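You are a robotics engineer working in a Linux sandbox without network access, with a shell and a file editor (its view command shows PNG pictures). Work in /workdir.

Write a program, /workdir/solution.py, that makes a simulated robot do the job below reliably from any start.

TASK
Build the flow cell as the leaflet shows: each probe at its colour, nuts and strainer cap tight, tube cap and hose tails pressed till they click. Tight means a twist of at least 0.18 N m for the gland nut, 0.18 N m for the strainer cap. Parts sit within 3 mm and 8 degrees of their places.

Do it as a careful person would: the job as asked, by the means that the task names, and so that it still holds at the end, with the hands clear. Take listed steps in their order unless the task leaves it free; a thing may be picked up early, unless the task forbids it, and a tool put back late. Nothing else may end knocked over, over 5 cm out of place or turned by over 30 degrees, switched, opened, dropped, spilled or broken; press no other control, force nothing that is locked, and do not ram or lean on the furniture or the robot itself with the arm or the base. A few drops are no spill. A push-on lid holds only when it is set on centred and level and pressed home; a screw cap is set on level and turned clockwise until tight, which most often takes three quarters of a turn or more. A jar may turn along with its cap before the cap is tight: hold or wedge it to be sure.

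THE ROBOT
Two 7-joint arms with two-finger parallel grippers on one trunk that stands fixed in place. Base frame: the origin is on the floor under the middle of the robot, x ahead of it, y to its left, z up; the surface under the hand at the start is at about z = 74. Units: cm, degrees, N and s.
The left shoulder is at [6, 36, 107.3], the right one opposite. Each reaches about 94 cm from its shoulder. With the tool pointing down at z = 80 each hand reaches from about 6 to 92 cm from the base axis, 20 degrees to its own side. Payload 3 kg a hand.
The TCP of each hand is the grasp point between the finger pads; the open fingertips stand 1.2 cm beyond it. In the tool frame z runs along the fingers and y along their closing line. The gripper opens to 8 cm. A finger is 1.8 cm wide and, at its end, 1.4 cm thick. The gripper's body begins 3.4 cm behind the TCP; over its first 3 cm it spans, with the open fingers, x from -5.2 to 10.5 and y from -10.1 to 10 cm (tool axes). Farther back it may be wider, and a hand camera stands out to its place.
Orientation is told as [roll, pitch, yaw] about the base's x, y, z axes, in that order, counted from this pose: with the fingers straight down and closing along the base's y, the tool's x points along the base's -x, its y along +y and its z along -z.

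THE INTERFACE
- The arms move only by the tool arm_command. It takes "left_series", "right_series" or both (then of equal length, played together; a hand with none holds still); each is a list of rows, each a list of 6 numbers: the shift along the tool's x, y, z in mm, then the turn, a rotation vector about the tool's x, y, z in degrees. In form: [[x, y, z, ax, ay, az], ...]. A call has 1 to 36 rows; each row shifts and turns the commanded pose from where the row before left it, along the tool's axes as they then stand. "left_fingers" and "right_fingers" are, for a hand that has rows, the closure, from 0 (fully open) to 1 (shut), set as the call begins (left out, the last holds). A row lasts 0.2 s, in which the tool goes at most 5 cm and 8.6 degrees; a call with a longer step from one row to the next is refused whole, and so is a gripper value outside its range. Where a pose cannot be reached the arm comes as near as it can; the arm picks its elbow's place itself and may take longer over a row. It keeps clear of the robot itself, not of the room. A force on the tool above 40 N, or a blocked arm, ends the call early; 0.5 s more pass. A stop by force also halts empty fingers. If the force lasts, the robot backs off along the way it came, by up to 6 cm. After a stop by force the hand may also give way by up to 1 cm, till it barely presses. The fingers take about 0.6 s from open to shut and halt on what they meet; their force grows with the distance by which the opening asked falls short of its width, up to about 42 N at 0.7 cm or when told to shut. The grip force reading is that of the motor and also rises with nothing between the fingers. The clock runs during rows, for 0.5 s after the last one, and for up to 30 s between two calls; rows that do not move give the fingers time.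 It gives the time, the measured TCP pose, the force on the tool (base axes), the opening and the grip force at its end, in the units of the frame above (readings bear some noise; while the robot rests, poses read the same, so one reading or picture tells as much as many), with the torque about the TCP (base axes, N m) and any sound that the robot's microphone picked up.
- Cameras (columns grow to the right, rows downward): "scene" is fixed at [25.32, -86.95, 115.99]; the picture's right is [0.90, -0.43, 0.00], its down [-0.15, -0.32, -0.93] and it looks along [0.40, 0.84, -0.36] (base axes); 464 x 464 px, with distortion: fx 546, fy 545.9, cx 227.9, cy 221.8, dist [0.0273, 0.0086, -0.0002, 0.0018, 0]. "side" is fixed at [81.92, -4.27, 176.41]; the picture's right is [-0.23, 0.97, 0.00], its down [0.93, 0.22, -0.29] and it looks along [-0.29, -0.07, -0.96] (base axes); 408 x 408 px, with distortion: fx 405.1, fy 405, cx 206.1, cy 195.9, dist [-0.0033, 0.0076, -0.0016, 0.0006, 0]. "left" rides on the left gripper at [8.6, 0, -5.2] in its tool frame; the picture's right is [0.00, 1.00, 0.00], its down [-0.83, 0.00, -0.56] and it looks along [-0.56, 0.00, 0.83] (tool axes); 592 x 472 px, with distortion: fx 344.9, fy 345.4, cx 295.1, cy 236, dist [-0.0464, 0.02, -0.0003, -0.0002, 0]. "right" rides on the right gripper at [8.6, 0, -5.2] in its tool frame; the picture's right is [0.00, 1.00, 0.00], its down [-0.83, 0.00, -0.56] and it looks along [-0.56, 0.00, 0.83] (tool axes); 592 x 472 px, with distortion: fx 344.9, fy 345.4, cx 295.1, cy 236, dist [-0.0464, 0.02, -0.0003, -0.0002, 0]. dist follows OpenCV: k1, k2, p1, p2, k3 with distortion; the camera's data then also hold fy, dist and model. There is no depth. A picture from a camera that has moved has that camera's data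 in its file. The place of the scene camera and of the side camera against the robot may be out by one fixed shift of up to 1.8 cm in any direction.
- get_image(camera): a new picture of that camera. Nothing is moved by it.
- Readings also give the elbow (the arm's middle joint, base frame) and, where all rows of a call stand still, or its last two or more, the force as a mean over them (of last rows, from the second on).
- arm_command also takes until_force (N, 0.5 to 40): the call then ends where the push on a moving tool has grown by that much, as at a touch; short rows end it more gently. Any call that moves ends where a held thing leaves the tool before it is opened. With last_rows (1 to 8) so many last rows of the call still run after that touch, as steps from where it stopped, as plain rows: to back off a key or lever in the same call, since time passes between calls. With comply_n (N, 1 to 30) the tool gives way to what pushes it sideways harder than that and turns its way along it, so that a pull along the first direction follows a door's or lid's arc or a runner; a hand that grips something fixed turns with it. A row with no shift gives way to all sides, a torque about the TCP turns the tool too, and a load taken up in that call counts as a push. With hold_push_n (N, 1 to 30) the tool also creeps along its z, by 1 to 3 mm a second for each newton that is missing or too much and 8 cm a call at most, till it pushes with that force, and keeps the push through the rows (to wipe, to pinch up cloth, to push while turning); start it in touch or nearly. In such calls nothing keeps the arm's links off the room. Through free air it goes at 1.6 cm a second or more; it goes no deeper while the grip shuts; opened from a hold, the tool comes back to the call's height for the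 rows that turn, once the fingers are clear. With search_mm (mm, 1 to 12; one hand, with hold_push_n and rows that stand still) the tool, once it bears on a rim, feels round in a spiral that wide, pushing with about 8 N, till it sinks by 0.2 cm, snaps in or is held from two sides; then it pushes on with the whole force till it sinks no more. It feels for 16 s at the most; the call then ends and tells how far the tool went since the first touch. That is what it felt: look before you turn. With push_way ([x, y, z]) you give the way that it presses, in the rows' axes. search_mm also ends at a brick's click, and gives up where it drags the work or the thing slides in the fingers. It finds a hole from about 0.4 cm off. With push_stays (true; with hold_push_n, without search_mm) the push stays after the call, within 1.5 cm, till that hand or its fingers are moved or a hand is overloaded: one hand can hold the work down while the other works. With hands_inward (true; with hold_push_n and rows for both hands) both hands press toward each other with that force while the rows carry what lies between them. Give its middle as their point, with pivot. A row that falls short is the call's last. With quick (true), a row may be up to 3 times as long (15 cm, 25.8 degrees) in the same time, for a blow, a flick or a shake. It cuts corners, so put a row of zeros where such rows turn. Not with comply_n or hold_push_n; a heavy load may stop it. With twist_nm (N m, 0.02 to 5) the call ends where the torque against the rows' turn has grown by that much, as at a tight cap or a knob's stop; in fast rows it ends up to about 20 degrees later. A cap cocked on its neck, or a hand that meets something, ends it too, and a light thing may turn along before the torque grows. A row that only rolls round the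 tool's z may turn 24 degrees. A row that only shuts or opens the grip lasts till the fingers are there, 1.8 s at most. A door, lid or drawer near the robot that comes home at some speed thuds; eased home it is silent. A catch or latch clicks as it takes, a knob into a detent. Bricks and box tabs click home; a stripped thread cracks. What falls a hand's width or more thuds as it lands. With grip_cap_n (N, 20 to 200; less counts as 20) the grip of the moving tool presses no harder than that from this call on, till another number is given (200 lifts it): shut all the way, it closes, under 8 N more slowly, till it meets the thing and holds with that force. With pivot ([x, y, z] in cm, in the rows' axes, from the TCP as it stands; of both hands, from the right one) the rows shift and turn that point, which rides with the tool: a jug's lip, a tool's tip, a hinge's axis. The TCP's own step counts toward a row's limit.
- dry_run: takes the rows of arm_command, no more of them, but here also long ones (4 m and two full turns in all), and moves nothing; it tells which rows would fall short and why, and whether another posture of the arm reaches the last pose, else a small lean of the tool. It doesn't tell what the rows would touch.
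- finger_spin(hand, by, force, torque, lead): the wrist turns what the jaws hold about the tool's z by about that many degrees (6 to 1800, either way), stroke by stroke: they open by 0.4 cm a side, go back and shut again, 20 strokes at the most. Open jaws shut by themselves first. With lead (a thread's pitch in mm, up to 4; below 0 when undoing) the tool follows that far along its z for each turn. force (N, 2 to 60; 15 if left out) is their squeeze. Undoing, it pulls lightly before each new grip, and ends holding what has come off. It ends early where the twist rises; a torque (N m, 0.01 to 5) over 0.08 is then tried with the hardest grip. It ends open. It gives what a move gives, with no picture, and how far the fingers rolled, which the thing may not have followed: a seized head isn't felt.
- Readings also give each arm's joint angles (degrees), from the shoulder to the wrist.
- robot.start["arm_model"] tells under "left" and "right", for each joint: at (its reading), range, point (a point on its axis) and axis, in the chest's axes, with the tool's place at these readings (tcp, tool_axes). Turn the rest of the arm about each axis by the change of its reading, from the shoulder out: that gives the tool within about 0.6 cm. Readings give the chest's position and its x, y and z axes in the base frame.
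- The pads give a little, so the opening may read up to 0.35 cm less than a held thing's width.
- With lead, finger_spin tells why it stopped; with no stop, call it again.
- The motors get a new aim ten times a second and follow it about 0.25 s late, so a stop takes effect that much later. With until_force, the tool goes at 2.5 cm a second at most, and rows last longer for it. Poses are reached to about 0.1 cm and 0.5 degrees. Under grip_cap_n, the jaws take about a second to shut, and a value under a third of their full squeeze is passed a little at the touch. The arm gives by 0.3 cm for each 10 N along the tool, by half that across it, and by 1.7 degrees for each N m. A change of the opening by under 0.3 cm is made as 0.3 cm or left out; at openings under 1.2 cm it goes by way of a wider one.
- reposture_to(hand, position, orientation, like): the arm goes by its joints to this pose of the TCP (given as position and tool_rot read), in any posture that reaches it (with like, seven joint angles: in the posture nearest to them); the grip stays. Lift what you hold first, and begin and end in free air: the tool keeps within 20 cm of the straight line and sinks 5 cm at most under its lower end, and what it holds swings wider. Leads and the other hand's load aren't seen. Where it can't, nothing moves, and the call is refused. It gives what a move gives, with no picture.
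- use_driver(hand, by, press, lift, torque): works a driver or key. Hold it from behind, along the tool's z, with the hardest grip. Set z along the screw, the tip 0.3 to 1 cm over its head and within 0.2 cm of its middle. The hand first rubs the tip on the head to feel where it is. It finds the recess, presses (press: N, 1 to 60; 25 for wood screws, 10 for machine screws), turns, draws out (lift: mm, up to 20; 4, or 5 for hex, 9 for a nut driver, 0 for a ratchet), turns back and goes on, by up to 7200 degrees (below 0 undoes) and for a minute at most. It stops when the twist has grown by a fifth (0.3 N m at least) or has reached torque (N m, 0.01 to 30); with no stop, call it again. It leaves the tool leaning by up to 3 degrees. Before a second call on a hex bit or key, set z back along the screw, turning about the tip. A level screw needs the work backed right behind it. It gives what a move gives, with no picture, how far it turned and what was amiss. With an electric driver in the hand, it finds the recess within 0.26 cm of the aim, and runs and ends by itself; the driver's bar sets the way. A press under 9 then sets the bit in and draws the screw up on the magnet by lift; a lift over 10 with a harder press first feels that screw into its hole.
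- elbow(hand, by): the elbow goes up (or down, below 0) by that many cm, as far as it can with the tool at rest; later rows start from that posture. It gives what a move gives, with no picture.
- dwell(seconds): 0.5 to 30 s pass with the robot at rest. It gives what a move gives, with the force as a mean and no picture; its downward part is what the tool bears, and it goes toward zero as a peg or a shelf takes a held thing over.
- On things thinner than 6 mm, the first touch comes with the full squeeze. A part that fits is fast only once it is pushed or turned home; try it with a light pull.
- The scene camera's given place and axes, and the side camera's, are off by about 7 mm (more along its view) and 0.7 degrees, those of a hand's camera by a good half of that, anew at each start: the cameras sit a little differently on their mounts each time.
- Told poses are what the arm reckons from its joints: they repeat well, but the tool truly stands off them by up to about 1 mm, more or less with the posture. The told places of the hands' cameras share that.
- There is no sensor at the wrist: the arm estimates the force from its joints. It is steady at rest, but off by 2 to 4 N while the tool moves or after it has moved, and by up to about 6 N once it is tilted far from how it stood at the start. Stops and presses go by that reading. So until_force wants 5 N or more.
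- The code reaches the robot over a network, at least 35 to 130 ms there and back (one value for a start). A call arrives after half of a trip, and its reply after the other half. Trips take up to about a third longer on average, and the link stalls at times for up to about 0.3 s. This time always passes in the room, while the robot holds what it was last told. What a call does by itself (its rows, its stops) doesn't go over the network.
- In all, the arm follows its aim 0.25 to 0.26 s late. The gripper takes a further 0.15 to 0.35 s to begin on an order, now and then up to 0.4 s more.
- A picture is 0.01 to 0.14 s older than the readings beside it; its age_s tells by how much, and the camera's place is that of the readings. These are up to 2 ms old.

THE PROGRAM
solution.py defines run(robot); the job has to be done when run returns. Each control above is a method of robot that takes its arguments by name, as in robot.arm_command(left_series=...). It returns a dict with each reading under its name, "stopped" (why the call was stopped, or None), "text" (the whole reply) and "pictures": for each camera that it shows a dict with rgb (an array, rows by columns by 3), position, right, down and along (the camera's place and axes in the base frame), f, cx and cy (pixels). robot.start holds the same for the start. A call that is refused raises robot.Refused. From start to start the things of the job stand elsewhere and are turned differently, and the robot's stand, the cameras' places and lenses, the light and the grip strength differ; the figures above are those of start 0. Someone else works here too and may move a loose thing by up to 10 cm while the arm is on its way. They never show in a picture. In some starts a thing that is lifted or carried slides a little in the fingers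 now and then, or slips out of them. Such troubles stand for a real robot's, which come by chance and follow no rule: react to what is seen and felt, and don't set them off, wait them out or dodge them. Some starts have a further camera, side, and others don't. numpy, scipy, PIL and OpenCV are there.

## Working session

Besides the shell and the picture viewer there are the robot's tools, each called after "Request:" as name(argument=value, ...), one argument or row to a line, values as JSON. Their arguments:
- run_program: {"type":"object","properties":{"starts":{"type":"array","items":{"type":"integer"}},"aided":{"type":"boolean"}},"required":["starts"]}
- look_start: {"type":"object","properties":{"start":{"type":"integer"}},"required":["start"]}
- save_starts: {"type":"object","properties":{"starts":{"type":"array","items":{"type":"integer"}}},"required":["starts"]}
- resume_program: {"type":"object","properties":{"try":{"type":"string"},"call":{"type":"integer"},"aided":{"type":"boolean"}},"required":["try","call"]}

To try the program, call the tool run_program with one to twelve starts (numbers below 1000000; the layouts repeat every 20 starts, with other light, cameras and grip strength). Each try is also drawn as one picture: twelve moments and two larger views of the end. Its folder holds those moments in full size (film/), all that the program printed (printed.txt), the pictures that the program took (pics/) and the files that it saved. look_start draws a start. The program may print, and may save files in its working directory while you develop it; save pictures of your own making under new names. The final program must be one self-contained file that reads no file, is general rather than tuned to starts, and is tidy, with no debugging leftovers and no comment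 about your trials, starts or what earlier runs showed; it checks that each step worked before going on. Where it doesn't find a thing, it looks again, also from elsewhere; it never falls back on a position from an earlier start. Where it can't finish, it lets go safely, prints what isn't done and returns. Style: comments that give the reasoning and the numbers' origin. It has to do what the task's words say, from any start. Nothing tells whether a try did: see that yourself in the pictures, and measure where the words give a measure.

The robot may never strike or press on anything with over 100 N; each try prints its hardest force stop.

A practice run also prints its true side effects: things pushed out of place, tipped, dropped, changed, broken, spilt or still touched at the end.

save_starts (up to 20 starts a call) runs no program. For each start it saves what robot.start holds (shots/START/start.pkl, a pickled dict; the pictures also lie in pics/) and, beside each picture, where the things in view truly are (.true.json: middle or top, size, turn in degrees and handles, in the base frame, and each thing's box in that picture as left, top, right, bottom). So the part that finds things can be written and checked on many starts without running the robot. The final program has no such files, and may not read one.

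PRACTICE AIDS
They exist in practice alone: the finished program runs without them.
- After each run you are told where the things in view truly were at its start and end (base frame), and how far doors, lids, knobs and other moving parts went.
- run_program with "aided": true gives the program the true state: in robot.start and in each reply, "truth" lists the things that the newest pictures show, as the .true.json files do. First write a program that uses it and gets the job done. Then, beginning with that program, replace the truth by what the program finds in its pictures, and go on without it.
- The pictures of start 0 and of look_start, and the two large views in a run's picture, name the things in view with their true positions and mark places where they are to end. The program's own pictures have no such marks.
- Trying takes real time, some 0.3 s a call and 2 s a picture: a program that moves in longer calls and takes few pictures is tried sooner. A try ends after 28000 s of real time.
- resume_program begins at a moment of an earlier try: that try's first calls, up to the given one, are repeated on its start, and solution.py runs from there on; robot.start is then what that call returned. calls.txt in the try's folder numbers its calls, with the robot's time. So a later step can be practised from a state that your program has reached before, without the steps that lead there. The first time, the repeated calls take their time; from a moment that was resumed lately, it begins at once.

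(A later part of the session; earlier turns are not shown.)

```bash
cd /workdir; cat src/30_bench.py src/40_parts.py
```

```text
# ------------------------------------------------- block, trays and leaflet

# The block's frame: x runs toward the OUT end, z is the base frame's.
PLATE = np.array([14.48, 5.98, 75.48])
BAR = (-14.1, -1.4, PLATE[2]), (14.1, 3.4, 78.5)
# Middle of each opening's rim, its bore's radius and its outer radius.
PORTS = {
    "strainer": ((-12, 1, 79.6), 0.95, 1.35), "sight": ((12, 1, 78.78), 1.05, 1.35),
    0: ((-6, 1, 79.8), 0.89, 1.25), 1: ((0, 1, 79.8), 0.89, 1.25), 2: ((6, 1, 79.8), 0.89, 1.25),
    "in": ((-12, -4, 77.2), 0.53, 0.98), "out": ((12, -4, 77.2), 0.53, 0.98),
}
BLOCK_LEVELS = (PLATE[2], 77.2, 78.5, 79.8)     # on which a fallen part may come to lie
LABELS = [np.array([x, -0.855, 78.5]) for x in (-6, 0, 6)]


@lru_cache(None)
def block_edges(step):
    """Edges of the block, and for each the way in which its face falls off, if any."""
    bar = joined(rectangle(np.array([0, 1, 78.5]), 14.1, 2.4, 1, step))
    plate = joined(rectangle(PLATE[2] * Z, *PLATE[:2], -1, step))
    marks = [side for label in LABELS for side in rectangle(label, 1.795, 0.445, -1, step)]
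    for x in (-8.8, 8.8):
        marks += rectangle(np.array([x, -4, PLATE[2]]), 1.205, 0.555, 1, step)
    marks = joined(marks + [ring(centre, bore, -1, step / 2) for centre, bore, _ in PORTS.values()])
    return (*joined([bar, plate, marks]), np.vstack([-bar[2], plate[2], 0 * marks[2]]))


def block_outline(eye, step=0.5):
    points, tangents, brighter, falls = block_edges(step)
    # An edge above a wall that faces the eye has too little contrast.
    keep = ((eye - points) * falls).sum(1) <= 0
    keep &= box_entry(eye, points, *BAR) > 0.995
    for (x, y, top), _, outer in PORTS.values():
        keep &= drum_entry(eye - (x, y, 0), points - (x, y, 0), TABLE, top, outer) > 0.995
    return [("light", points[keep], edge_normals(eye, points, tangents, brighter)[keep])]


def find_block(views):
    """(x, y, yaw) of the block, anywhere on the bench between the trays."""
    return search_bench(views, lambda eye: block_outline(eye, 1.5), (46, 78), (-26, 26), (-180, 177))


def label_colours(views, block):
    """The colour of the label at each of the three probe ports."""
    names = ("blue", "yellow", "red")
    votes = np.zeros((3, 3))
    for view in views:
        for port, label in enumerate(LABELS):
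            colour = view.colour(moved(block, label + grid(spaced(-1.6, 1.6, 0.2), (-0.3, 0.3), [0])))
            if colour is not None:
                votes[port] += [MARKS[name] @ colour / colour.mean() for name in names]
    order = max(permutations(range(3)), key=lambda order: votes[range(3), order].sum())
    return [names[k] for k in order]


def pad_outline(eye, gap):
    """The borders of the black finger pads, in the tool frame."""
    pieces = []
    for side in (1, -1):
        inner, face, heel = (side * (gap / 2 + y) for y in (0.2, 0.94, 0.8))
        pieces += [straight((0.92, face, -0.55), (0.92, face, 0.87), side * Y, 0.1),
                   straight((0.92, inner, 0.92), (0.92, face, 0.92), Z, 0.1),
                   straight((-0.65, heel, -0.65), (0.82, heel, -0.65), side * Y, 0.1),
                   straight((-0.75, inner, -0.65), (-0.75, heel, -0.65), -X, 0.1)]
    points, tangents, brighter = joined(pieces)
    return [("light", points, edge_normals(eye, points, tangents, brighter))]


def calibrate(views, block):
    """The camera's true mount, and the fit of the block (x, y, yaw, z) that goes with it.

    Seen from several sides the block fixes the mount's tilt and its place across the tool;
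    the finger pads tie the camera to the very fingers that will hold the parts. The mount
    is off by millimetres, which is up to 25 pixels at the pads: hence the wide first rounds.
    """
    def mount(v):
        return TOLD_MOUNT @ frame(v[4:7], turn(v[7:10]))

    blocks = [(view, block_outline, lambda v, t=view.tool: inverse(t @ mount(v)) @ flat(*v[:4]), True)
              for view in views]
    pads = [(view, lambda eye, gap=view.gap: pad_outline(eye, gap), lambda v: inverse(mount(v)), False)
            for view in views]
    leeway = [2, 2, 3, 0.1, 0.5, 0.5, 0.5, 0.7, 0.7, 0.7]
    fit = fit_edges(blocks, [*block, 0, 0, 0, 0, 0, 0, 0], leeway, (14, 12, 10, 8, 6, 4, 3))
    fit = fit_edges(blocks + pads, fit.values, leeway, (12, 9, 6, 4, 3, 2, 2))
    return mount(fit.values), fit


def spot_block(cameras):
    """The block's rough place, from a list of pictures for each camera that is not calibrated yet.

    Such cameras may disagree by over 1 cm. So each picture proposes a place by itself,
    and the one is taken that suits them all best once their mounts are set free.
    """
    guesses = [find_block([view]).values for views in cameras for view in views]
    fits = max(([calibrate(views, guess)[1] for views in cameras] for guess in guesses),
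               key=lambda fits: sum(fit.evidence for fit in fits))
    return max(fits, key=lambda fit: fit.evidence).values[:3]


# A tray's frame lies in its middle; holders are (x, y, top, bore, outer radius).
TRAY = np.array([10.25, 11.75, 75.1])     # inside its rim, which is 0.25 wide
TRAY_FLOOR = 74.5
HOLDERS = {
    "left": [(6.6, y, 76.4, 0.7, 1.0) for y in (-7, 0, 7)],
    "right": [(6.6, 0, 76.0, 1.08, 1.35), (-6.6, 7, 75.5, 0.55, 0.85),
              (-6.6, 0, 75.5, 0.55, 0.85), (-6.6, -7, 74.9, 0.63, 0.9)],
}


def tray_outline(eye, side):
    """The inner edge of the rim, whose top is lighter than the tray's inside; no shadow shifts it."""
    rings = [ring((x, y, top), bore, -1) for x, y, top, bore, _ in HOLDERS[side] if x < 0]
    points, tangents, brighter = joined(rectangle(TRAY[2] * Z, *TRAY[:2], -1, 1.0) + rings)
    return [("light", points, edge_normals(eye, points, tangents, brighter))]


def find_tray(views, side):
    return search_bench(views, lambda eye: tray_outline(eye, side), (48, 76),
                        sorted(SIDE[side] * np.array([10, 55])), (-30, 30))


# The leaflet leans back; its frame lies in the middle of its lower edge, x away from the robot.
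LEAFLET_HALF = 21.0
LEAFLET_UP = 29.7 * np.array([np.cos(np.radians(60)), 0, np.sin(np.radians(60))])
LEAFLET = np.array([(0, k * LEAFLET_HALF, TABLE + 0.55) + up * LEAFLET_UP for k in (1, -1) for up in (0, 1)])


def leaflet_outline(eye):
    left, left_top, right, right_top = LEAFLET
    points, tangents, brighter = joined([
        straight(left, right, LEAFLET_UP, 1.0), straight(left, left_top, -Y, 1.0),
        straight(right, right_top, Y, 1.0)])
    return [("light", points, edge_normals(eye, points, tangents, brighter))]


def find_leaflet(views):
    return search_bench(views, leaflet_outline, (70, 94), (-26, 26), (-24, 24))


# ------------------------------------------------------------------- parts

@dataclass(frozen=True)
class Kind:
    """A round part. Heights count from its foot, which is the end that goes in first."""
    name: str
    mark: str
    drums: tuple          # (from, to, radius, mark) of each cylinder that it is made of
    bores: tuple          # radii of the openings in its foot and its top
    tips: float           # how far down it the fingertips may go, so that it can still be seated
    across: float = 0.0   # where it is held crosswise, so that the other hand can take its top
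    alike: bool = False   # whether its ends are alike

    @property
    def length(self):
        return max(drum[1] for drum in self.drums)

    @property
    def radius(self):
        return max(drum[2] for drum in self.drums)

    @property
    def stubby(self):
        """Stubby parts stand safely on either end."""
        return self.length < 3.5 * self.radius

    @property
    def vivid(self):
        """Whether it has a strong colour; the sight tube is only tinged."""
        return SATURATION.get(self.mark, 0) > 0.3

    def outline(self, eye):
        """Its silhouette, and the opening that faces the eye."""
        groups = {}
        for low, high, radius, mark in self.drums:
            pieces = [ring(height * Z, radius, 1, 0.2) for height in (low, high)]
            aside = np.degrees(np.arccos(min(1, radius / max(norm(eye[:2]), 1e-6))))
            for out in (turn(Z, bearing(eye) + aside)[:, 0], turn(Z, bearing(eye) - aside)[:, 0]):
                pieces.append(straight(radius * out + low * Z, radius * out + high * Z, -out, 0.2))
            groups.setdefault(mark, []).extend(pieces)
        outline = []
        for mark, pieces in groups.items():
            points, tangents, inward = joined(pieces)
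            normals = edge_normals(eye, points, tangents, inward)
            # On the silhouette, the mark is seen just to one side of the point and not to the other.
            own = np.array([drum[3] == mark for drum in self.drums] + [False])
            sides = [own[self.first_drum(eye, points + k * 0.03 * normals)] for k in (1, -1)]
            keep = sides[0] != sides[1]
            if mark:
                outline.append((mark, points[keep], (normals * np.where(sides[0], 1, -1)[:, None])[keep]))
        for height, bore, out in zip((0, self.length), self.bores, (-Z, Z)):
            if bore and angle_between(eye - height * Z, out) < 72:
                points, tangents, brighter = ring(height * Z, bore, -1, 0.2)
                outline.append(("light", points, edge_normals(eye, points, tangents, brighter)))
        return outline

    def first_drum(self, eye, points):
        """Which drum the sight line through each point meets first; -1 for none."""
        entries = np.array([drum_entry(eye, points, *drum[:3]) for drum in self.drums])
        return np.where(np.isfinite(entries.min(0)), entries.argmin(0), -1)

    @lru_cache(None)
    def skin(self, mark=None, swell=0.0, step=0.3):
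        """Points all over it, or over the drums with this mark."""
        return np.vstack([ring(height * Z, radius + swell, 1, step)[0]
                          for low, high, radius, drum_mark in self.drums if mark in (None, drum_mark)
                          for height in spaced(low - swell, high + swell, step)])


def probe(colour):
    """A black shaft with a steel band, then a flange and a body in its colour, then a steel plug."""
    shaft = (0, 0.2, 0.42, "dark"), (0.2, 0.45, 0.6, "dark"), (0.45, 0.95, 0.6, ""), (0.95, 4.3, 0.6, "dark")
    head = (4.3, 4.55, 1.0, colour), (4.55, 8.2, 0.75, colour), (8.2, 8.9, 0.5, "")
    return Kind(colour + " probe", colour, shaft + head, (0, 0), 5.8, 3.0)


SEAL = Kind("seal", "orange", ((0, 1.6, 0.85, "orange"),), (0.66, 0.66), 0.77, alike=True)
PROBES = {colour: probe(colour) for colour in ("blue", "yellow", "red")}
NUT = Kind("nut", "dark", ((0, 2.6, 1.6, "dark"),), (1.3, 0.82), 1.45)
SCREEN = Kind("screen", "either", ((0, 5.4, 0.9, "either"),), (0.73, 0.73), 4.0, 2.3, alike=True)
CAP = Kind("strainer cap", "green", ((0, 3.07, 1.7, "green"), (3.07, 3.2, 1.57, "green")), (1.42, 0), 2.1)
TUBE = Kind("sight tube", "cyan",
            ((0, 0.15, 0.85, "either"), (0.15, 2.6, 1.0, "either"), (2.6, 9.6, 1.0, "cyan")), (0, 0), 7.3, 4.8)
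FLOAT = Kind("float", "purple", ((0, 1.8, 0.45, "purple"), (0.12, 1.68, 0.55, "purple")), (0, 0), 0.85, alike=True)
LID = Kind("tube cap", "light", ((0, 1.38, 1.35, "light"), (1.38, 1.5, 1.23, "light")), (1.03, 0), 0.35)
TAIL = Kind("hose tail", "brass",
            ((0, 1.15, 0.5, "brass"), (1.15, 2.3, 0.9, "brass"), (2.3, 4.4, 0.45, "brass")), (0, 0), 2.6, 1.45)
# A lying screen's own edges are faint; what shows is a bright ridge that fades toward them.
RIDGE = Kind("ridge", "light", ((0, 5.4, 0.55, "light"),), (0, 0), 0)
DELICATE = (SEAL, SCREEN, FLOAT)     # gripped with the least force
KINDS = (*PROBES.values(), SEAL, CAP, FLOAT, TAIL, TUBE, NUT, LID, SCREEN)


@dataclass(eq=False)
class Part:
    kind: Kind
    pose: np.ndarray
    fit: Fit = None
    sunk: float = -1.0    # below this height on it, it is hidden inside a port

    @property
    def axis(self):
        return self.pose[:3, 2]

    def at(self, height):
        return self.pose[:3, 3] + height * self.axis

    @property
    def middle(self):
        return self.at(self.kind.length / 2)

    @property
    def upright(self):
        return self.axis[2] > 0.97

    @property
    def lying(self):
        """Or leaning by over 14 degrees."""
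        return abs(self.axis[2]) < 0.97

    def coincides(self, other):
        """Two parts cannot be this close, so they are two sightings of one thing."""
        return norm(self.middle - other.middle) < 0.7 * (self.kind.radius + other.kind.radius)

    def skin(self, *args):
        points = self.kind.skin(*args)
        return moved(self.pose, points[points[:, 2] > self.sunk])

    def outline(self, eye):
        return [(mark, points[points[:, 2] > self.sunk], normals[points[:, 2] > self.sunk])
                for mark, points, normals in self.kind.outline(eye)]

    def placed(self, pose, fit=None):
        return Part(self.kind, pose, fit, self.sunk)

    def carried(self, by):
        return self.placed(by @ self.pose, self.fit)

    def turned(self, axes):
        return self.carried(frame(self.middle, axes) @ frame(-self.middle))

    def reversed(self):
        return self.placed(along(self.at(self.kind.length), -self.axis), self.fit)


def refit(views, part, leeway, spans, pivot=None):
    """The part fitted anew; leeway is for shifts (base axes) and tilts about a height on it."""
    pivot = part.kind.length / 2 if pivot is None else pivot
    level = along(part.at(pivot), part.axis)

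    def pose_of(v):
        return shifted(level, v[:3]) @ frame(axes=turn((v[3], v[4], 0))) @ frame(-pivot * Z)

    fit = fit_pose(views, part.outline, pose_of, np.zeros(5), leeway, spans)
    return part.placed(pose_of(fit.values), fit)


def overlap(views, part):
    """How well a coloured part's silhouette and the patch of its colour agree, from 0 to 1.

    Edges alone can be matched by a wrong pose. Colour that lies over 0.6 cm outside is not
    counted, as it may be a neighbour's; nor is a margin of one pixel, nor an opening.
    """
    kind, agreeing, wrong = part.kind, 0, 0
    if not kind.vivid:
        return 1.0
    for view in views:
        inner, outer, ignored = (np.zeros_like(view.free) for _ in range(3))
        for low, high, radius, mark in kind.drums:
            if high > part.sunk:
                ends = [max(low, part.sunk), high]
                view.paint(inner if mark == kind.mark else ignored, moved(part.pose, rims(ends, radius)), 1)
                view.paint(outer, moved(part.pose, rims(np.add(ends, (-0.6, 0.6)), radius + 0.6)), 1)
        for height, bore, out in zip((0, kind.length), kind.bores, (-1, 1)):
            if bore and (view.eye - part.at(height)) @ part.axis * out > 0:
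                view.paint(ignored, moved(part.pose, rims([height], bore)), 1)
        ignored |= cv2.morphologyEx(inner, cv2.MORPH_GRADIENT, np.ones((3, 3), np.uint8))
        tint = view.tinted(kind.mark) * (outer > ignored)
        agreeing += np.sum(tint[inner > 0] > 0)
        wrong += np.sum(tint[inner > 0] < 0) + np.sum(tint[inner == 0] > 0)
    return agreeing / max(agreeing + wrong, 1)


def merit(views, part):
    """What speaks for a fitted pose. The glints on a hose tail make false edges, so its colour counts too."""
    return part.fit.evidence - (2 * part.fit.seen * (1 - overlap(views, part)) if part.kind is TAIL else 0)


def plainest(views, parts):
    """The first of these fitted poses, unless a later one is clearly better."""
    best = parts[0]
    for other in parts[1:]:
        if merit(views, other) > merit(views, best) + 0.1 * best.fit.seen:
            best = other
    return best


def looks_right(view, part):
    """Whether the part's own colour shows where it should; None if that is out of view."""
    kind = part.kind
    own, around = part.skin(kind.mark, -0.2), [ring(part.middle, kind.radius + 1.5, 1)[0]]
    low, high = (0, 0.75) if kind is NUT else (1.05, 9)
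    # The screen is as grey as the bench: upright it shows a black bore, lying a bright ridge.
    if kind is SCREEN and part.lying:
        own = np.array([part.at(height) for height in spaced(0.8, 4.6, 0.2)])
        aside = 0.85 * unit(np.cross(part.axis, part.middle - view.eye))
        around, low = [own + aside, own - aside], 1.12
    elif kind is SCREEN:
        own, low, high = ring(part.middle + kind.length / 2 * Z, 0.35, 1)[0], 0, 0.55
    own, *around = (view.colour(points) for points in (own, *around))
    if own is None or any(colour is None for colour in around):
        return None
    tint = own / (own.mean() + 3) - own.mean() / (own.mean() + 3)
    if kind.mark in SATURATION:
        nearest = max(SATURATION, key=lambda mark: MARKS[mark] @ tint)
        return nearest == kind.mark and 0.5 < norm(tint) / SATURATION[kind.mark] < 2
    return (norm(tint) < (0.09 if low else 0.25)
            and all(low < own.mean() / colour.mean() < high for colour in around))


def plausible(views, part):
    votes = {view: vote for view in views if (vote := looks_right(view, part)) is not None}
    right = [view for view in votes if votes[view]]
    return part.fit.share > 0.42 and len(right) >= max(1, len(votes) / 2) and overlap(right, part) > 0.5


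def best_shift(views, part, shifts, blur):
    """The best edge agreement of a loose part at any of these shifts, and the part there."""
    scores = sweep(views, part.outline, part.pose, shifts, blur)
    if part.kind is SCREEN and part.lying:
        scores += sweep(views, RIDGE.outline, part.pose, shifts, blur)
    return scores.max(), part.carried(frame(shifts[scores.argmax()]))


def propped(views, part):
    """The part tilted and shifted step by step, for as long as its edges then agree better."""
    shifts, step, score = grid(*[spaced(-0.6, 0.6, 0.2)] * 3), min(15, 70 / part.kind.length), -np.inf
    for _ in range(8):
        ways = (0 * Z, *(way * part.pose[:3, k] for k in (0, 1) for way in (step, -step)))
        better, nudged = max((best_shift(views, part.turned(turn(way)), shifts, 0.2) for way in ways), key=first)
        if better <= score:
            break
        score, part = better, nudged
    return max((refit(views, way, (0.3, 0.3, 0.3, 9, 9), (5, 3, 2)) for way in (part, part.reversed())),
               key=partial(merit, views))


def rest_axes(kind):
    """The ways in which a part can rest: upright, upside down, or lying in any direction."""
    headings = np.arange(0, 180 if kind.alike and kind.stubby else 360, 20 if kind.stubby else 10)
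    return np.array([Z, *[-Z] * (kind.stubby and not kind.alike), *(turn(Z, h)[:, 0] for h in headings)])


def best_rest(views, kind, floor_at, middle_for, axes):
    """The resting pose that best explains the pictures; middle_for(axis) says where to try."""
    shifts = grid(spaced(-1.5, 1.5, 0.15), spaced(-1.5, 1.5, 0.15), [0])
    scores, tried = zip(*(best_shift(views, Part(kind, along(middle_for(axis) - kind.length / 2 * axis, axis)),
                                     shifts, 0.11) for axis in axes))
    # Lying poses that differ by over 40 degrees are tried, and the best also end for end.
    scores = np.where(abs(axes[:, 2]) < 0.5, scores, -np.inf)
    opposed = np.where(axes @ axes[scores.argmax()] < -0.7, scores, -np.inf)
    lying = peaks(scores, axes, 3, 0.7) + peaks(opposed, axes, 1, 1)
    fitted = []
    for part in (part for k, part in enumerate(tried) if k in lying or not part.lying):
        for _ in range(2):
            lowest = part.middle[2] - (kind.radius if part.lying else kind.length / 2)
            part = Part(kind, raised(part.pose, floor_at(part.middle) - lowest))
            leeway = (0.3, 0.3, 0.25, 2 if kind.stubby else 9, 9) if part.lying else (0.3, 0.3, 0.1, 1, 1)
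            part = refit(views, part, leeway, (5, 3, 2))
        fitted.append(part)
    fitted.sort(key=partial(merit, views), reverse=True)
    found = [part for part in fitted if plausible(views, part)][:1]
    # A poor match may mean that it leans on something; it takes two pictures to tell that.
    if len(views) > 1 and len(axes) > 1 and not (found and found[0].fit.share > 0.6):
        leaning = (propped(views, part) for part in fitted[:3]
                   if part.fit.share > 0.2 and any(looks_right(view, part) for view in views))
        found += [part for part in leaning if part.fit.share > 0.5 and plausible(views, part)
                  and TABLE - 0.3 < part.skin()[:, 2].min() < max(map(floor_at, part.skin()[::9])) + 1.5]
    return plainest(views, found) if found else None


def telltales(view, kind):
    """Masks of what could belong to such a part, each with the height on it of the patch's middle."""
    scale = view.scale
    smooth = cv2.GaussianBlur(view.rgb, (0, 0), 2.2 if kind is TUBE else 1.1)
    light = smooth.mean(2)

    def opened(image, width):
        disc = cv2.getStructuringElement(cv2.MORPH_ELLIPSE, (max(2, int(width * scale)),) * 2)
        return cv2.morphologyEx(np.float32(image), cv2.MORPH_OPEN, disc)

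    if kind.mark in SATURATION:
        amount = smooth @ MARKS[kind.mark]
        mask = ((amount > 0.5 * SATURATION[kind.mark] * (light + 6))
                & (amount > 0.96 * np.linalg.norm(smooth - light[..., None], axis=2)))
        heights = [height for drum in kind.drums if drum[3] == kind.mark for height in drum[:2]]
        return [(opened(mask, 0.9 if kind is TUBE else 0.2), (min(heights) + max(heights)) / 2)]
    # Grey parts are told by their contrast to the median over some 10 cm round them.
    small = np.clip(cv2.resize(light, None, fx=0.25, fy=0.25), 0, 255).astype(np.uint8)
    ground = cv2.resize(cv2.medianBlur(small, int(scale * 1.3) * 2 + 1), view.size)
    if kind is SCREEN:
        ridges, half = np.uint8(opened(light > 1.2 * opened(light, 1.8), 0.4)), int(1.7 * scale)
        offsets = grid(*[range(-half, half + 1)] * 2).reshape(2 * half + 1, -1, 2)
        lines = [np.uint8((abs(offsets @ turn(Z, heading)[0, :2]) < 0.6) & (np.linalg.norm(offsets, axis=2) <= half))
                 for heading in range(0, 180, 8)]
        straight_ridges = np.max([cv2.morphologyEx(ridges, cv2.MORPH_OPEN, line) for line in lines], axis=0)
        return [(opened(light < 0.5 * ground, 0.5), kind.length), (straight_ridges, kind.length / 2)]
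    mask = opened(light < 0.7 * ground, 1.5) if kind is NUT else opened(light > 1.1 * ground, 1.0)
    return [(mask, kind.length / 2)]


def patch_middles(view, mask):
    _, _, stats, middles = cv2.connectedComponentsWithStats(np.uint8(mask))
    areas = stats[1:, cv2.CC_STAT_AREA] / view.scale ** 2
    return [middles[1 + k] for k in np.argsort(-areas) if 0.25 < areas[k] < 60]


def showing(views, place):
    """The three nearest views of a place; from beyond 50 cm the parts are too small."""
    near = [view for view in views if view.sees(place[None])[0] and norm(view.eye - place) < 50]
    return sorted(near, key=lambda view: norm(view.eye - place))[:3]


def find_parts(views, wanted, bench, known=(), on_block=False):
    """Loose parts other than the known ones; wanted tells how many of each kind there can be."""
    areas = {view: bench.open_area(view, on_block) for view in views}
    found = []

    def explain(part):
        for view, area in areas.items():
            view.paint(area, part.skin(None, 0.15), 0)

    def rest_under(view, pixel, kind, height):
        def middle_for(axis, level):
            above = {1: height, -1: kind.length - height}.get(round(axis[2]), kind.radius)
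            floor = level or bench.floor_at(view.at_height(pixel, TABLE + 0.3 + above))
            return view.at_height(pixel, floor + above) + (kind.length / 2 - height) * axis

        # On the block, the line of sight may meet any of its levels.
        levels = [level for level in BLOCK_LEVELS if on_block and any(
            abs(bench.floor_at(middle_for(axis, level)) - level) < 0.3 for axis in (X, -X, Y, -Y, Z))]
        near = showing(views, middle_for(Z, None)) or [view]
        # Only an upright screen shows its bore, and in a single picture much else looks like one that lies.
        axes = rest_axes(kind)[:1 if kind is SCREEN and (len(near) < 2 or height == kind.length) else None]
        rests = (best_rest(near, kind, bench.floor_at, partial(middle_for, level=level), axes)
                 for level in (None, *levels))
        # With no colour to go by, it takes more edges than fit by chance; a screen has few to show.
        least = 0 if kind.vivid else 7 if kind is SCREEN else 22
        return max((part for part in rests if part and part.fit.evidence > least),
                   key=partial(merit, near), default=None)

    for part in known:
        explain(part)
    for kind in (kind for kind in KINDS if wanted.get(kind)):
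        candidates = []
        masks = [(view, *telltale) for view in views for telltale in telltales(view, kind)]
        for view, mask, height in sorted(masks, key=lambda entry: -entry[2]):
            if sum(part.fit.share > 0.6 and part.upright for part in candidates) >= wanted[kind]:
                break
            tried = []
            # Patches are taken anew after each find, so that touching parts come apart.
            while fresh := [pixel for pixel in patch_middles(view, mask * areas[view])
                            if all(norm(pixel - old) > 6 for old in tried)
                            and bench.covers(view.at_height(pixel, TABLE + 1))]:
                tried.append(fresh[0])
                if part := rest_under(view, fresh[0], kind, height):
                    candidates.append(part)
                    explain(part)
        kept = []
        for part in sorted(candidates, key=lambda part: -part.fit.evidence):
            if not any(map(part.coincides, (*known, *found, *kept))):
                kept.append(part)
        found += kept[:wanted[kind]]
    return found
```

```bash
cd /workdir; cat src/45_close.py src/50_map.py src/60_arm.py
```

```text
def relocate(views, part, floor_at):
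    """A loose part measured from close by, or None if it is no longer there."""
    kind, shifts = part.kind, grid(spaced(-1.2, 1.2, 0.1), spaced(-1.2, 1.2, 0.1), [0])
    tried = [best_shift(views, part.turned(turn(Z, heading)), shifts, 0.08)
             for heading in ((0, -10, 10, -20, 20) if part.lying else (0,))]
    leeway = (0.3, 0.3, 0.12, 4, 4) if part.lying else (0.3, 0.3, 0.05, 1, 1)
    again = refit(views, max(tried, key=first)[1], leeway, (6, 4, 3, 2))
    found = [again] if plausible(views, again) else []

    def middle_for(axis):
        return np.append(part.middle[:2], floor_at(part.middle) + (kind.length / 2 if axis[2] else kind.radius))

    # From afar, the way in which a part lies may have been mistaken.
    if part.lying or not found or overlap(views, again) < 0.9:
        found += filter(None, [best_rest(views, kind, floor_at, middle_for, rest_axes(kind))])
    return plainest(views, found) if found else None


def refit_held(view, held):
    """A part measured in the fingers, in the tool frame; as it was, if the picture does not show it well.

    The pads leave it free only to slide and to swing in their own plane. A slide along the
    line of sight hardly shows in one picture, so it is taken to slide the way it hangs.
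    """
    kind, down = held.kind, -view.tool[2, :3]
    pivot = held.at(np.clip((0.5 * Z - held.at(0)) @ held.axis, 0, kind.length))
    # The pads shade the part's sides, so edges within 0.25 of them are left out.
    narrow = copy(view)
    narrow.gap -= 0.5
    narrow.set_mount(view.mount)

    def slid(part, v):
        shift = v[0] * down + v[1] * np.cross(Y, down) + v[2] * Y
        return view.tool @ frame(pivot + shift, turn(Y, v[3])) @ frame(-pivot) @ part.pose

    def outline(eye):
        # Against the bench the white cap may be the darker of the two.
        return [("either" if kind is LID else mark, *edge) for mark, *edge in held.outline(eye)]

    def fitted(part, swing, slide):
        leeway = (0.3, 0.02, 0.02, 1) if kind.stubby else (0.3, 0.03 + 0.1 * abs(held.axis[0]), 0.02, 3)
        fit = fit_pose([narrow], outline, partial(slid, part), (slide, 0, 0, swing), leeway, (6, 4, 3, 2))
        return part.placed(slid(part, fit.values), fit)

    def likely(part, swings, count):
        slides = spaced(-0.8, 2.0, 0.05)
        places = grid(swings, slides)
        scores = np.hstack([sweep([narrow], outline, slid(part, (0, 0, 0, swing)), -slides[:, None] * Z, 0.06)
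                            for swing in swings])
        return [fitted(part, *places[k]) for k in peaks(scores, places * (0.03, 1), count, 0.4)]

    best = plainest([view], [fitted(held, 0, 0), *likely(held, [0], 2)])
    # A swing shows only faintly: it takes a bright colour to tell it, and a clearly better match.
    if kind in (SEAL, TAIL) and (agreement := overlap([view], best)) < 0.93:
        swung = [part for way in ((held, held.reversed()) if kind is TAIL else (held,))
                 for part in likely(way, spaced(-45, 45, 15 if kind.stubby else 5), 6)
                 if part.fit.share > 0.35 and overlap([view], part) > max(0.85, agreement + 0.06)]
        best = max([best, *swung], key=partial(merit, [view]))
    return best.carried(inverse(view.tool)) if best.fit.share > 0.35 and overlap([view], best) > 0.7 else held


def find_in_port(views, part, depth):
    """A part at its place in a port, or up to depth above it; None if it is not there."""
    shifts = grid([0], [0], spaced(-0.2, depth, 0.1))
    scores = sweep(views, part.outline, part.pose, shifts, 0.08)
    play = 0.13 if part.kind is FLOAT else 0.04
    fits = [refit(views, part.placed(raised(part.pose, rise)), (play, play, 0.3, 1.5, 1.5), (6, 4, 3, 2))
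            for rise in (0, shifts[scores.argmax(), 2])]
    # One that seems to be deeper than it can go is leaning away from the camera.
    fits = [fit for fit in fits if plausible(views, fit) and fit.middle[2] > part.middle[2] - 0.25]
    # A hose tail that lies across its socket has edges much like those of one that stands in it.
    fits = [fit for fit in fits if fit.kind is not TAIL or overlap(views, fit) > 0.85]
    return max(fits, key=partial(merit, views), default=None)


def refit_block(views, block, near):
    """The block fitted to its edges within 9 cm of a place on it, where the camera errs alike."""
    def outline(eye):
        (mark, points, normals), = block_outline(eye, 0.3)
        keep = np.linalg.norm(points - near, axis=1) < 9
        return [(mark, points[keep], normals[keep])]

    def pose_of(v):
        return block @ frame(near) @ flat(*v) @ frame(-np.array(near))

    fit = fit_pose(views, outline, pose_of, np.zeros(3), (0.3, 0.3, 0.4), (10, 6, 4, 3, 2))
    return pose_of(fit.values), fit


# ------------------------------------------------------- what is on the bench

def corners(low, high):
    return grid(*zip(low, high)).astype(float)


def prism(pose, x, y, half_x, half_y, top, radius=0.0):
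    """An obstacle: a rounded rectangle, solid from its top down.

    A hand that is clear of such shapes can always rise straight up and come straight down.
    """
    return (*moved(pose, (x, y, 0))[:2], *pose[:2, 0], half_x, half_y, radius, top)


def part_prisms(part):
    level, steep = norm(part.axis[:2]), abs(part.axis[2])
    prisms = []
    for low, high, radius, _ in part.kind.drums:
        pose = flat(*part.at((low + high) / 2)[:2], bearing(part.axis))
        half, top = level * (high - low) / 2, max(part.at(low)[2], part.at(high)[2]) + level * radius
        prisms.append(prism(pose, 0, 0, half, 0, top, radius) if steep > 0.7
                      else prism(pose, 0, 0, half + steep * radius, radius, top))
    return prisms


def distances(points, prisms):
    """How far each point lies beside each prism."""
    x, y, cos, sin, half_x, half_y, radius, _ = prisms.T
    x, y = points[:, :1] - x, points[:, 1:2] - y
    return np.maximum(np.hypot(np.maximum(abs(x * cos + y * sin) - half_x, 0),
                               np.maximum(abs(y * cos - x * sin) - half_y, 0)) - radius, 0)


def room(points, margins, prisms):
    """The least clearance of the points, in units of their margins (sideways, upward)."""
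    middle = points.mean(0, keepdims=True)
    prisms = prisms[(distances(middle, prisms)[0] < np.linalg.norm((points - middle)[:, :2], axis=1).max() + 3)
                    & (prisms[:, -1] > points[:, 2].min() - 1.5)]
    above = np.maximum(points[:, 2:] - prisms[:, -1], 0)
    return float(np.hypot(distances(points, prisms) / margins[0], above / margins[1]).min(initial=3.0))


@dataclass
class Bench:
    block: np.ndarray = None
    leaflet: np.ndarray = None
    trays: dict = field(default_factory=dict)
    loose: list = field(default_factory=list)
    fitted: dict = field(default_factory=dict)     # the part in each seat

    @staticmethod
    def covers(point):
        return 36 < point[0] < 92 and abs(point[1]) < 72

    def floor_at(self, point):
        """The height of whatever a part would rest on here."""
        x, y, _ = moved(inverse(self.block), point)
        for (*centre, top), _, outer in PORTS.values():
            if norm(np.subtract(centre, (x, y))) < outer + 0.4:
                return top
        if abs(x) < PLATE[0] and abs(y) < PLATE[1]:
            return BAR[1][2] if BAR[0][1] < y < BAR[1][1] else PLATE[2]
        on_tray = any((abs(moved(inverse(tray), point)[:2]) < TRAY[:2]).all() for tray in self.trays.values())
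        return TRAY_FLOOR if on_tray else TABLE

    def open_area(self, view, on_block=False):
        """Where a picture can show a loose part: the leaflet and the labels have parts' colours."""
        area = view.free.copy()
        behind = LEAFLET[[1, 3]] * (1, 1, 0) + TABLE * Z
        view.paint(area, moved(self.leaflet, np.vstack([LEAFLET, behind])), 0)
        if not on_block:
            view.paint(area, moved(self.block, corners((*-PLATE[:2], TABLE), PLATE)), 0)
            view.paint(area, moved(self.block, corners(BAR[0], (*BAR[1][:2], 79.8))), 0)
        for part in self.fitted.values():
            view.paint(area, part.skin(None, 0.2), 0)
        return area

    def move_block(self, pose):
        self.fitted = {seat: part.carried(pose @ inverse(self.block)) for seat, part in self.fitted.items()}
        self.block = pose

    def note(self, part):
        self.loose = [other for other in self.loose if not other.coincides(part)] + [part]

    def forget(self, part):
        same = [other for other in self.loose if other.kind is part.kind]
        nearest = min(same, key=lambda other: norm(other.middle - part.middle))
        self.loose.remove(nearest)
        return nearest

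    def without(self, part):
        return replace(self, loose=[other for other in self.loose if other is not part])

    def obstacles(self):
        prisms = [prism(np.eye(4), 0, 0, 200, 200, TABLE)]
        if self.block is not None:
            prisms += [prism(self.block, 0, 0, *PLATE), prism(self.block, 0, 1, 14.1, 2.4, BAR[1][2])]
            prisms += [prism(self.block, x, y, 0, 0, top, outer) for (x, y, top), _, outer in PORTS.values()]
            for x in (-12, 12):     # a hose socket has a pedestal, and a duct to the bar
                prisms += [prism(self.block, x, -4, 1.35, 1.35, 76), prism(self.block, x, -2.2, 1, 0.8, 77.2)]
        if self.leaflet is not None:
            # A stair covers the slope; its steps are finer at the foot, where parts may roll.
            stair = np.linspace(0, 1, 17)[:, None] ** 2 * LEAFLET_UP
            for low, high in zip(stair, stair[1:]):
                prisms.append(prism(self.leaflet, low[0] + 8, 0, 8.1, LEAFLET_HALF + 0.5, LEAFLET[0, 2] + high[2]))
        for side, tray in self.trays.items():
            prisms.append(prism(tray, 0, 0, *TRAY[:2], TRAY_FLOOR))
            for k in (1, -1):
                prisms += [prism(tray, k * (TRAY[0] + 0.1), 0, 0.15, TRAY[1] + 0.25, TRAY[2]),
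                           prism(tray, 0, k * (TRAY[1] + 0.1), TRAY[0], 0.15, TRAY[2])]
            prisms += [prism(tray, x, y, 0, 0, top, outer) for x, y, top, _, outer in HOLDERS[side]]
        for part in (*self.loose, *self.fitted.values()):
            prisms += part_prisms(part)
        return np.float32(prisms)


# ------------------------------------------------------------ hands and arms

TRAVEL = 87.3         # an empty hand travels above this: the finished cell is 86 high
CARRY = 78.7          # a part is carried low, so that it would not fall far; a loose cap is 77.7 high
GIVE = 0.015          # cm by which the arm yields sideways to a newton
# An arm waits far enough out that joint 2 is well off zero; there, joints 1 and 3 would line up.
HOME, HOME_JOINTS = np.array([63, 57, 98]), [-20, 15, 0, 113, 0, 52, -20]


@lru_cache(4096)
def tool_axes(yaw, lean):
    """The fingers always close along a level line. A positive lean raises the camera's side."""
    return turn(Z, yaw) @ turn(Y, lean) @ FINGERS_DOWN


def yaw_and_lean(tool):
    return np.degrees([np.arctan2(-tool[0, 1], tool[1, 1]), np.arctan2(tool[2, 0], -tool[2, 2])])


def overhang(lean):
    """How far the lowest corner of a finger (1.2 long, 1.8 wide) is below the TCP."""
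    return 1.2 * np.cos(np.radians(lean)) + 0.9 * abs(np.sin(np.radians(lean)))


def shell(low, high, step):
    """Points on the faces of a box."""
    points = grid(*(spaced(a, b, step) for a, b in zip(low, high)))
    return points[((points == low) | (points == high)).any(1)]


def hand_body():
    """The hand without its fingers, in the tool frame; the housing thickens toward the wrist."""
    housing = shell((-2.1, -10.2, -10), (2.1, 10.2, -3.4), 1.05)
    housing[:, 0] *= 1 + 0.08 * (-3.4 - housing[:, 2])
    wrist = [ring(z * Z, 4.6, 1, 1.5)[0] for z in spaced(-26, -10, 2)]
    return np.vstack([housing, *wrist,
                      shell((-5.2, -1.6, -8), (-2.7, 1.6, -4), 0.8),        # box opposite the camera
                      shell((7.5, -1.7, -8), (10.9, 1.7, -4.6), 0.85),      # camera
                      shell((2.5, -1.2, -9.5), (7.5, 1.2, -7.3), 1.2)])     # its strut


HAND_BODY = hand_body()
WRIST_BALL = 6.5 * unit(shell((-1, -1, -1), (1, 1, 1), 0.4))


@lru_cache(64)
def finger_points(gap):
    """A finger is 1.45 thick at its tip and 3 at its root."""
    finger = shell((-0.9, 0, -3.3), (0.9, 1.45, 1.2), 0.45)
    finger[:, 1] = gap / 2 + finger[:, 1] * (1 + 0.24 * (1.2 - finger[:, 2]))
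    return np.vstack([finger, finger * (1, -1, 1)])


def endwise(held):
    """Whether the pads bear on a held part's ends; otherwise they bear on its sides."""
    return abs(held.axis[1]) > 0.7


def contact(held):
    """The width of a held part between the pads, and the length along which they touch it."""
    if endwise(held):
        radius = held.kind.drums[0][2]
        touched = float(np.clip(1.2 + radius - held.middle[2], 0, 2 * radius))
        return held.kind.length * (touched > 0), touched
    heights = np.arange(0.025, held.kind.length, 0.05)
    x, _, z = (held.at(0) + heights[:, None] * held.axis).T
    heights = heights[(abs(x) < 0.9) & (z > -0.65) & (z < 1.2)]
    radii = np.array([max(radius for low, high, radius, _ in held.kind.drums if low <= height <= high)
                      for height in heights] + [0])
    return 2 * radii.max(), 0.05 * np.sum(radii[:-1] == radii.max())


def viewpoint(point, distance, yaw, lean):
    """The tool pose that has a point at this distance, a little above the picture's middle."""
    axes = tool_axes(yaw, lean)
    return frame(point - axes @ moved(TOLD_MOUNT, distance * unit((0, -0.1, 1))), axes)


class Arm:
    """One arm: its readings, its motions and its camera."""

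    def __init__(self, robot, name, readings):
        self.robot, self.name, self.side, self.readings = robot, name, SIDE[name], readings
        self.shoulder = np.array([6, 36 * self.side, 107.3])
        self.home = frame(HOME * (1, self.side, 1), tool_axes(0, 0))
        self.mount = TOLD_MOUNT
        self.offset = np.zeros(3)    # makes both arms agree on where the block is
        self.bias = np.zeros(3)      # of the position reading against the camera's exact place
        self.aim = self.pose         # the commanded pose, to which all rows are added
        self.held = None             # the part in the fingers, in the tool frame
        self.held_gap = 0.0
        self.setbacks = 0            # how many steps have failed since it was gripped
        self.heard = ""
        self.mishaps = []            # poses in which something went wrong
        self.wound_up = False        # a joint has run into its limit

    def read(self, what):
        return np.array(self.readings[f"{self.name}_{what}"], float)

    @property
    def pose(self):
        axes = Rotation.from_euler("xyz", self.read("tool_rot"), degrees=True).as_matrix() @ FINGERS_DOWN
        return frame(self.read("position") - self.bias + self.offset, axes)

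    @property
    def gap(self):
        return float(self.read("finger_gap"))

    @property
    def parked(self):
        return norm((self.aim - self.home)[:3, 3]) < 2

    def posture(self, tool):
        """With the elbow up: the wrist centre, its distance from the shoulder, its roll and its bend.

        From arm_model: upper arm 32.7, forearm 39.3; the wrist centre lies 20.7 behind the TCP
        and 8.8 to the side of the tool's axis from which the forearm comes.
        """
        pointing = tool[:3, 2]
        hub = wrist = tool[:3, 3] - 20.7 * pointing
        for _ in range(3):
            span = norm(wrist - self.shoulder)
            line = (wrist - self.shoulder) / span
            droop = np.arccos(min(1, (39.3 ** 2 + span ** 2 - 32.7 ** 2) / (2 * 39.3 * span)))
            forearm = np.cos(droop) * line - np.sin(droop) * unit(Z - line[2] * line)
            out = unit(forearm - (forearm @ pointing) * pointing)
            wrist = hub - 8.8 * out
        roll = np.degrees(np.arctan2(-out @ tool[:3, 1], -out @ tool[:3, 0]))
        bend = angle_between(forearm, pointing) * np.sign(out[:2] @ line[:2])
        return wrist, norm(wrist - self.shoulder), wrapped(self.side * roll + 45) - 45, bend

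    def strain(self, tool):
        """What a pose costs the arm; infinite if it, or the way down to it, is out of reach.

        The arm is straight at 72; joint 7 rolls from -209 to 119; a nearly straight wrist
        makes the joints whirl; and the other hand waits beyond y = 30. A pose like one
        that has failed costs more, so that the next attempt is made another way.
        """
        cost = 1.5 * sum(norm((tool - pose)[:2, 3]) < 3 and norm((tool - pose)[:3, :3]) < 0.8
                         for pose in self.mishaps)
        for pose in (tool, raised(tool, max(0, 95 - tool[2, 3]))):
            _, span, roll, bend = self.posture(pose)
            if span > 70.7 or bend < 14 or not -195 < roll < 105 or self.side * pose[1, 3] < -30:
                return np.inf
            cost += max(0, span - 66) / 8 + max(0, 30 - bend) / 24 + abs(roll + 20) / 400
        return cost + 0.5 * self.parked

    def within_reach(self, tool):
        """The pose, drawn toward the shoulder as far as need be."""
        while self.posture(tool)[1] > 70.7:
            tool = shifted(tool, unit((self.shoulder - tool[:3, 3]) * (1, 1, 0)))
        return tool

    def in_passing(self, tool):
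        """A pose on the way, set more upright where the wrist would be nearly straight."""
        yaw, lean = yaw_and_lean(tool)
        while self.posture(tool)[3] < 40 and abs(lean) > 3:
            lean *= 0.85
            tool = frame(tool[:3, 3], tool_axes(yaw, lean))
        return self.within_reach(tool)

    def unwrapped_yaw(self, tool):
        """The tool's yaw counted so that going from one to another keeps joint 7 in its range."""
        yaw = yaw_and_lean(tool)[0]
        about = bearing(tool[:3, 3] - self.shoulder) + self.side * self.posture(tool)[2]
        return about + wrapped(yaw - about)

    def send(self, rows, gap=None, **options):
        """Plays rows; returns why they were stopped, if they were."""
        if gap is not None:
            options[f"{self.name}_fingers"] = float(np.clip(1 - gap / 8, 0, 1))
        for start in range(0, len(rows), 36):
            series = np.array(rows[start:start + 36], float).tolist()
            reply = self.robot.arm_command(**{f"{self.name}_series": series}, **options)
            self.readings.update(reply)
            self.heard += str(reply.get("heard", ""))
            stopped = reply["stopped"] or ("out of reach" if "out of reach" in reply["text"] else None)
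            if stopped:
                self.aim = self.pose
                break
        if self.held and self.gap < self.held_gap - 0.45:
            raise self.slip()
        return stopped

    def slip(self):
        """The fingers have shut further: the part is gone, or it has slid and hangs by a thinner place."""
        held, self.held = self.held, None
        self.follow([], still=4)
        if self.gap < 0.3:
            return Failed(f"the {held.kind.name} slipped out of the {self.name} hand", near=self.aim[:3, 3])
        lower = (held.carried(frame(-slide * self.aim[2, :3])) for slide in spaced(0, 4, 0.1))
        held = next((part for part in lower if 0 < contact(part)[0] < self.gap + 0.35), held)
        self.held, self.held_gap = replace(held, fit=None), self.gap
        return Failed(f"the {held.kind.name} slid in the {self.name} hand")

    def follow(self, poses, step=4.6, still=0, **options):
        rows = []
        for pose in poses:
            shift = pose[:3, 3] - self.aim[:3, 3]
            spin = Rotation.from_matrix(self.aim[:3, :3].T @ pose[:3, :3]).as_rotvec(degrees=True)
            count = int(max(norm(shift) / step, norm(spin) / 8.5)) + 1
            rows += [[*(10 * shift / count @ self.aim[:3, :3] @ turn(spin, k / count)), *spin / count]
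                     for k in range(count)]
            self.aim = pose
        return self.send(rows + [[0] * 6] * still, **options)

    def go(self, *poses, **options):
        """A move through free air."""
        stopped = self.follow(poses, **options)
        if stopped == "out of reach":
            stopped = self.follow(poses[-1:], **options)
        if stopped == "out of reach":
            self.wound_up = True
            self.mishaps.append(poses[-1])
            raise Failed(f"the {self.name} hand does not reach its pose")
        if stopped:
            self.follow([], still=2)     # time for emptied fingers to shut, so that a slip shows
            raise Failed(f"the {self.name} hand was stopped on its way ({stopped})", near=self.aim[:3, 3])

    def lifted(self, tool, prisms):
        """The pose raised until the hand is 1 above all things within 1.5; its load may slide down by 1 more."""
        points = moved(tool, np.vstack([HAND_BODY, finger_points(2.0)]))
        if self.held:
            points = np.vstack([points, moved(tool, self.held.skin()) - Z])
        tops = np.where(distances(points, prisms) < 1.5, prisms[:, -1] + 1, 0)
        return raised(tool, max(0, (tops.max(1, initial=CARRY if self.held else TRAVEL) - points[:, 2]).max()))

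    def travel(self, goal, prisms, **options):
        """Straight up, over, and straight down; a goal close by is approached directly."""
        if self.wound_up:
            self.park(prisms)
        ends = [(*self.lifted(pose, prisms)[:3, 3], self.unwrapped_yaw(pose), yaw_and_lean(pose)[1])
                for pose in (self.aim, goal)]
        change = np.subtract(*ends)
        if norm(goal[:2, 3] - self.aim[:2, 3]) > 2 or norm(change[3:]) > 12:
            count = int(max(norm(change[:3]) / 4.2, norm(change[3:]) / 8.3)) + 2
            way = [self.lifted(frame(point[:3], tool_axes(*point[3:])), prisms)
                   for point in np.linspace(*ends, count)]
            way[1:-1] = [self.lifted(self.in_passing(pose), prisms) for pose in way[1:-1]]
            # The arm cuts corners, so it rises a step early and comes down a step late.
            heights = [pose[2, 3] for pose in way]
            way = [raised(pose, max(heights[max(0, k - 1):k + 2]) - heights[k]) for k, pose in enumerate(way)]
            if way[0][2, 3] > self.aim[2, 3] + 0.3:
                self.go(way[0])
            if way[-1][2, 3] < goal[2, 3] + 0.3:
                return self.go(*way[1:-1], goal, **options)
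            self.go(*way[1:], gap=options.get("gap"))
        return self.go(goal, **options)

    def park(self, prisms):
        """Goes home, and there puts the elbow back up: the reach is reckoned for that posture."""
        if self.parked and not self.wound_up:
            return
        self.wound_up = False
        try:
            self.travel(self.home, prisms)
        except Failed:
            if not self.wound_up:
                raise
            # A move by the joints may sink 5 below its lower end.
            self.follow([raised(self.aim, max(0, HOME[2] - self.aim[2, 3]))])
        if self.wound_up or abs(self.read("joint angles") - HOME_JOINTS).max() > 35:
            self.wound_up = False
            try:
                reply = self.robot.reposture_to(hand=self.name, position=self.home[:3, 3].tolist(),
                                                orientation=[0, 0, 0], like=HOME_JOINTS)
            except self.robot.Refused:
                reply = self.robot.elbow(hand=self.name, by=10)
            self.readings.update(reply)
            self.aim = self.pose

    def look(self):
        """A picture. Its camera's place has no noise, so it also tells where the tool really is."""
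        picture = self.robot.get_image(camera=self.name)["pictures"][self.name]
        view = View(picture, self.mount, self.gap, self.offset)
        self.bias = self.bias + 0.3 * (self.pose - view.tool)[:3, 3]
        self.aim = view.tool
        return view

    def grip(self, held):
        """Shuts the fingers; the opening tells whether the part is between them."""
        width = contact(held)[0]
        self.follow([], still=1, gap=0, grip_cap_n=20 if held.kind in DELICATE else 200)
        if self.gap > width + 0.2:
            self.follow([], still=3)
        # The pads give by up to 0.35.
        if not width - 0.35 < self.gap < width + 0.2:
            message = f"the fingers shut to {self.gap:.1f} cm, but the {held.kind.name} is {width:.1f} wide"
            self.release(max(width, self.gap) + 0.7)
            raise Failed(message, near=self.aim[:3, 3])
        self.held, self.held_gap, self.setbacks = held, self.gap, 0

    def release(self, gap):
        self.held = None
        self.follow([], still=1, gap=gap)

    def lower(self, goal, step, force=8):
        """A guarded move; returns how far short of the goal a touch ended it."""
        self.follow([goal], step, until_force=force)
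        return norm((self.aim - goal)[:3, 3])

    def feel_in(self):
        """Lets a part that bears on a rim feel its way into the opening."""
        self.follow([], still=3, hold_push_n=10, search_mm=3, push_way=(-self.aim[2, :3]).tolist())
        self.aim = self.pose

    def press(self):
        """Pushes down, some 4 N more at each step, until it clicks or nears the 40 N limit.

        The arm bends outward under the load. That would jam the part, so each step also
        gives way to the sideways force.
        """
        unloaded = self.read("ft_force")
        for _ in range(16):
            force = self.read("ft_force") - unloaded
            if self.clicked or force[2] > 33:
                break
            if self.follow([shifted(self.aim, GIVE * force * (1, 1, 0) - 0.2 * Z)], still=1):
                break
        self.follow([self.pose], still=1)

    @property
    def clicked(self):
        return "snap" in self.heard or "click" in self.heard

    def roll(self, degrees, step=24, lead=0.0, **options):
        """Rolls the tool, clockwise if positive, and advances it by lead for each turn."""
        count = int(abs(degrees) / step) + 1
        advance = lead * degrees / 360
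        self.aim = self.aim @ frame(advance * Z, turn(Z, degrees))
        return self.send([[0, 0, 10 * advance / count, 0, 0, degrees / count]] * count, **options)
```

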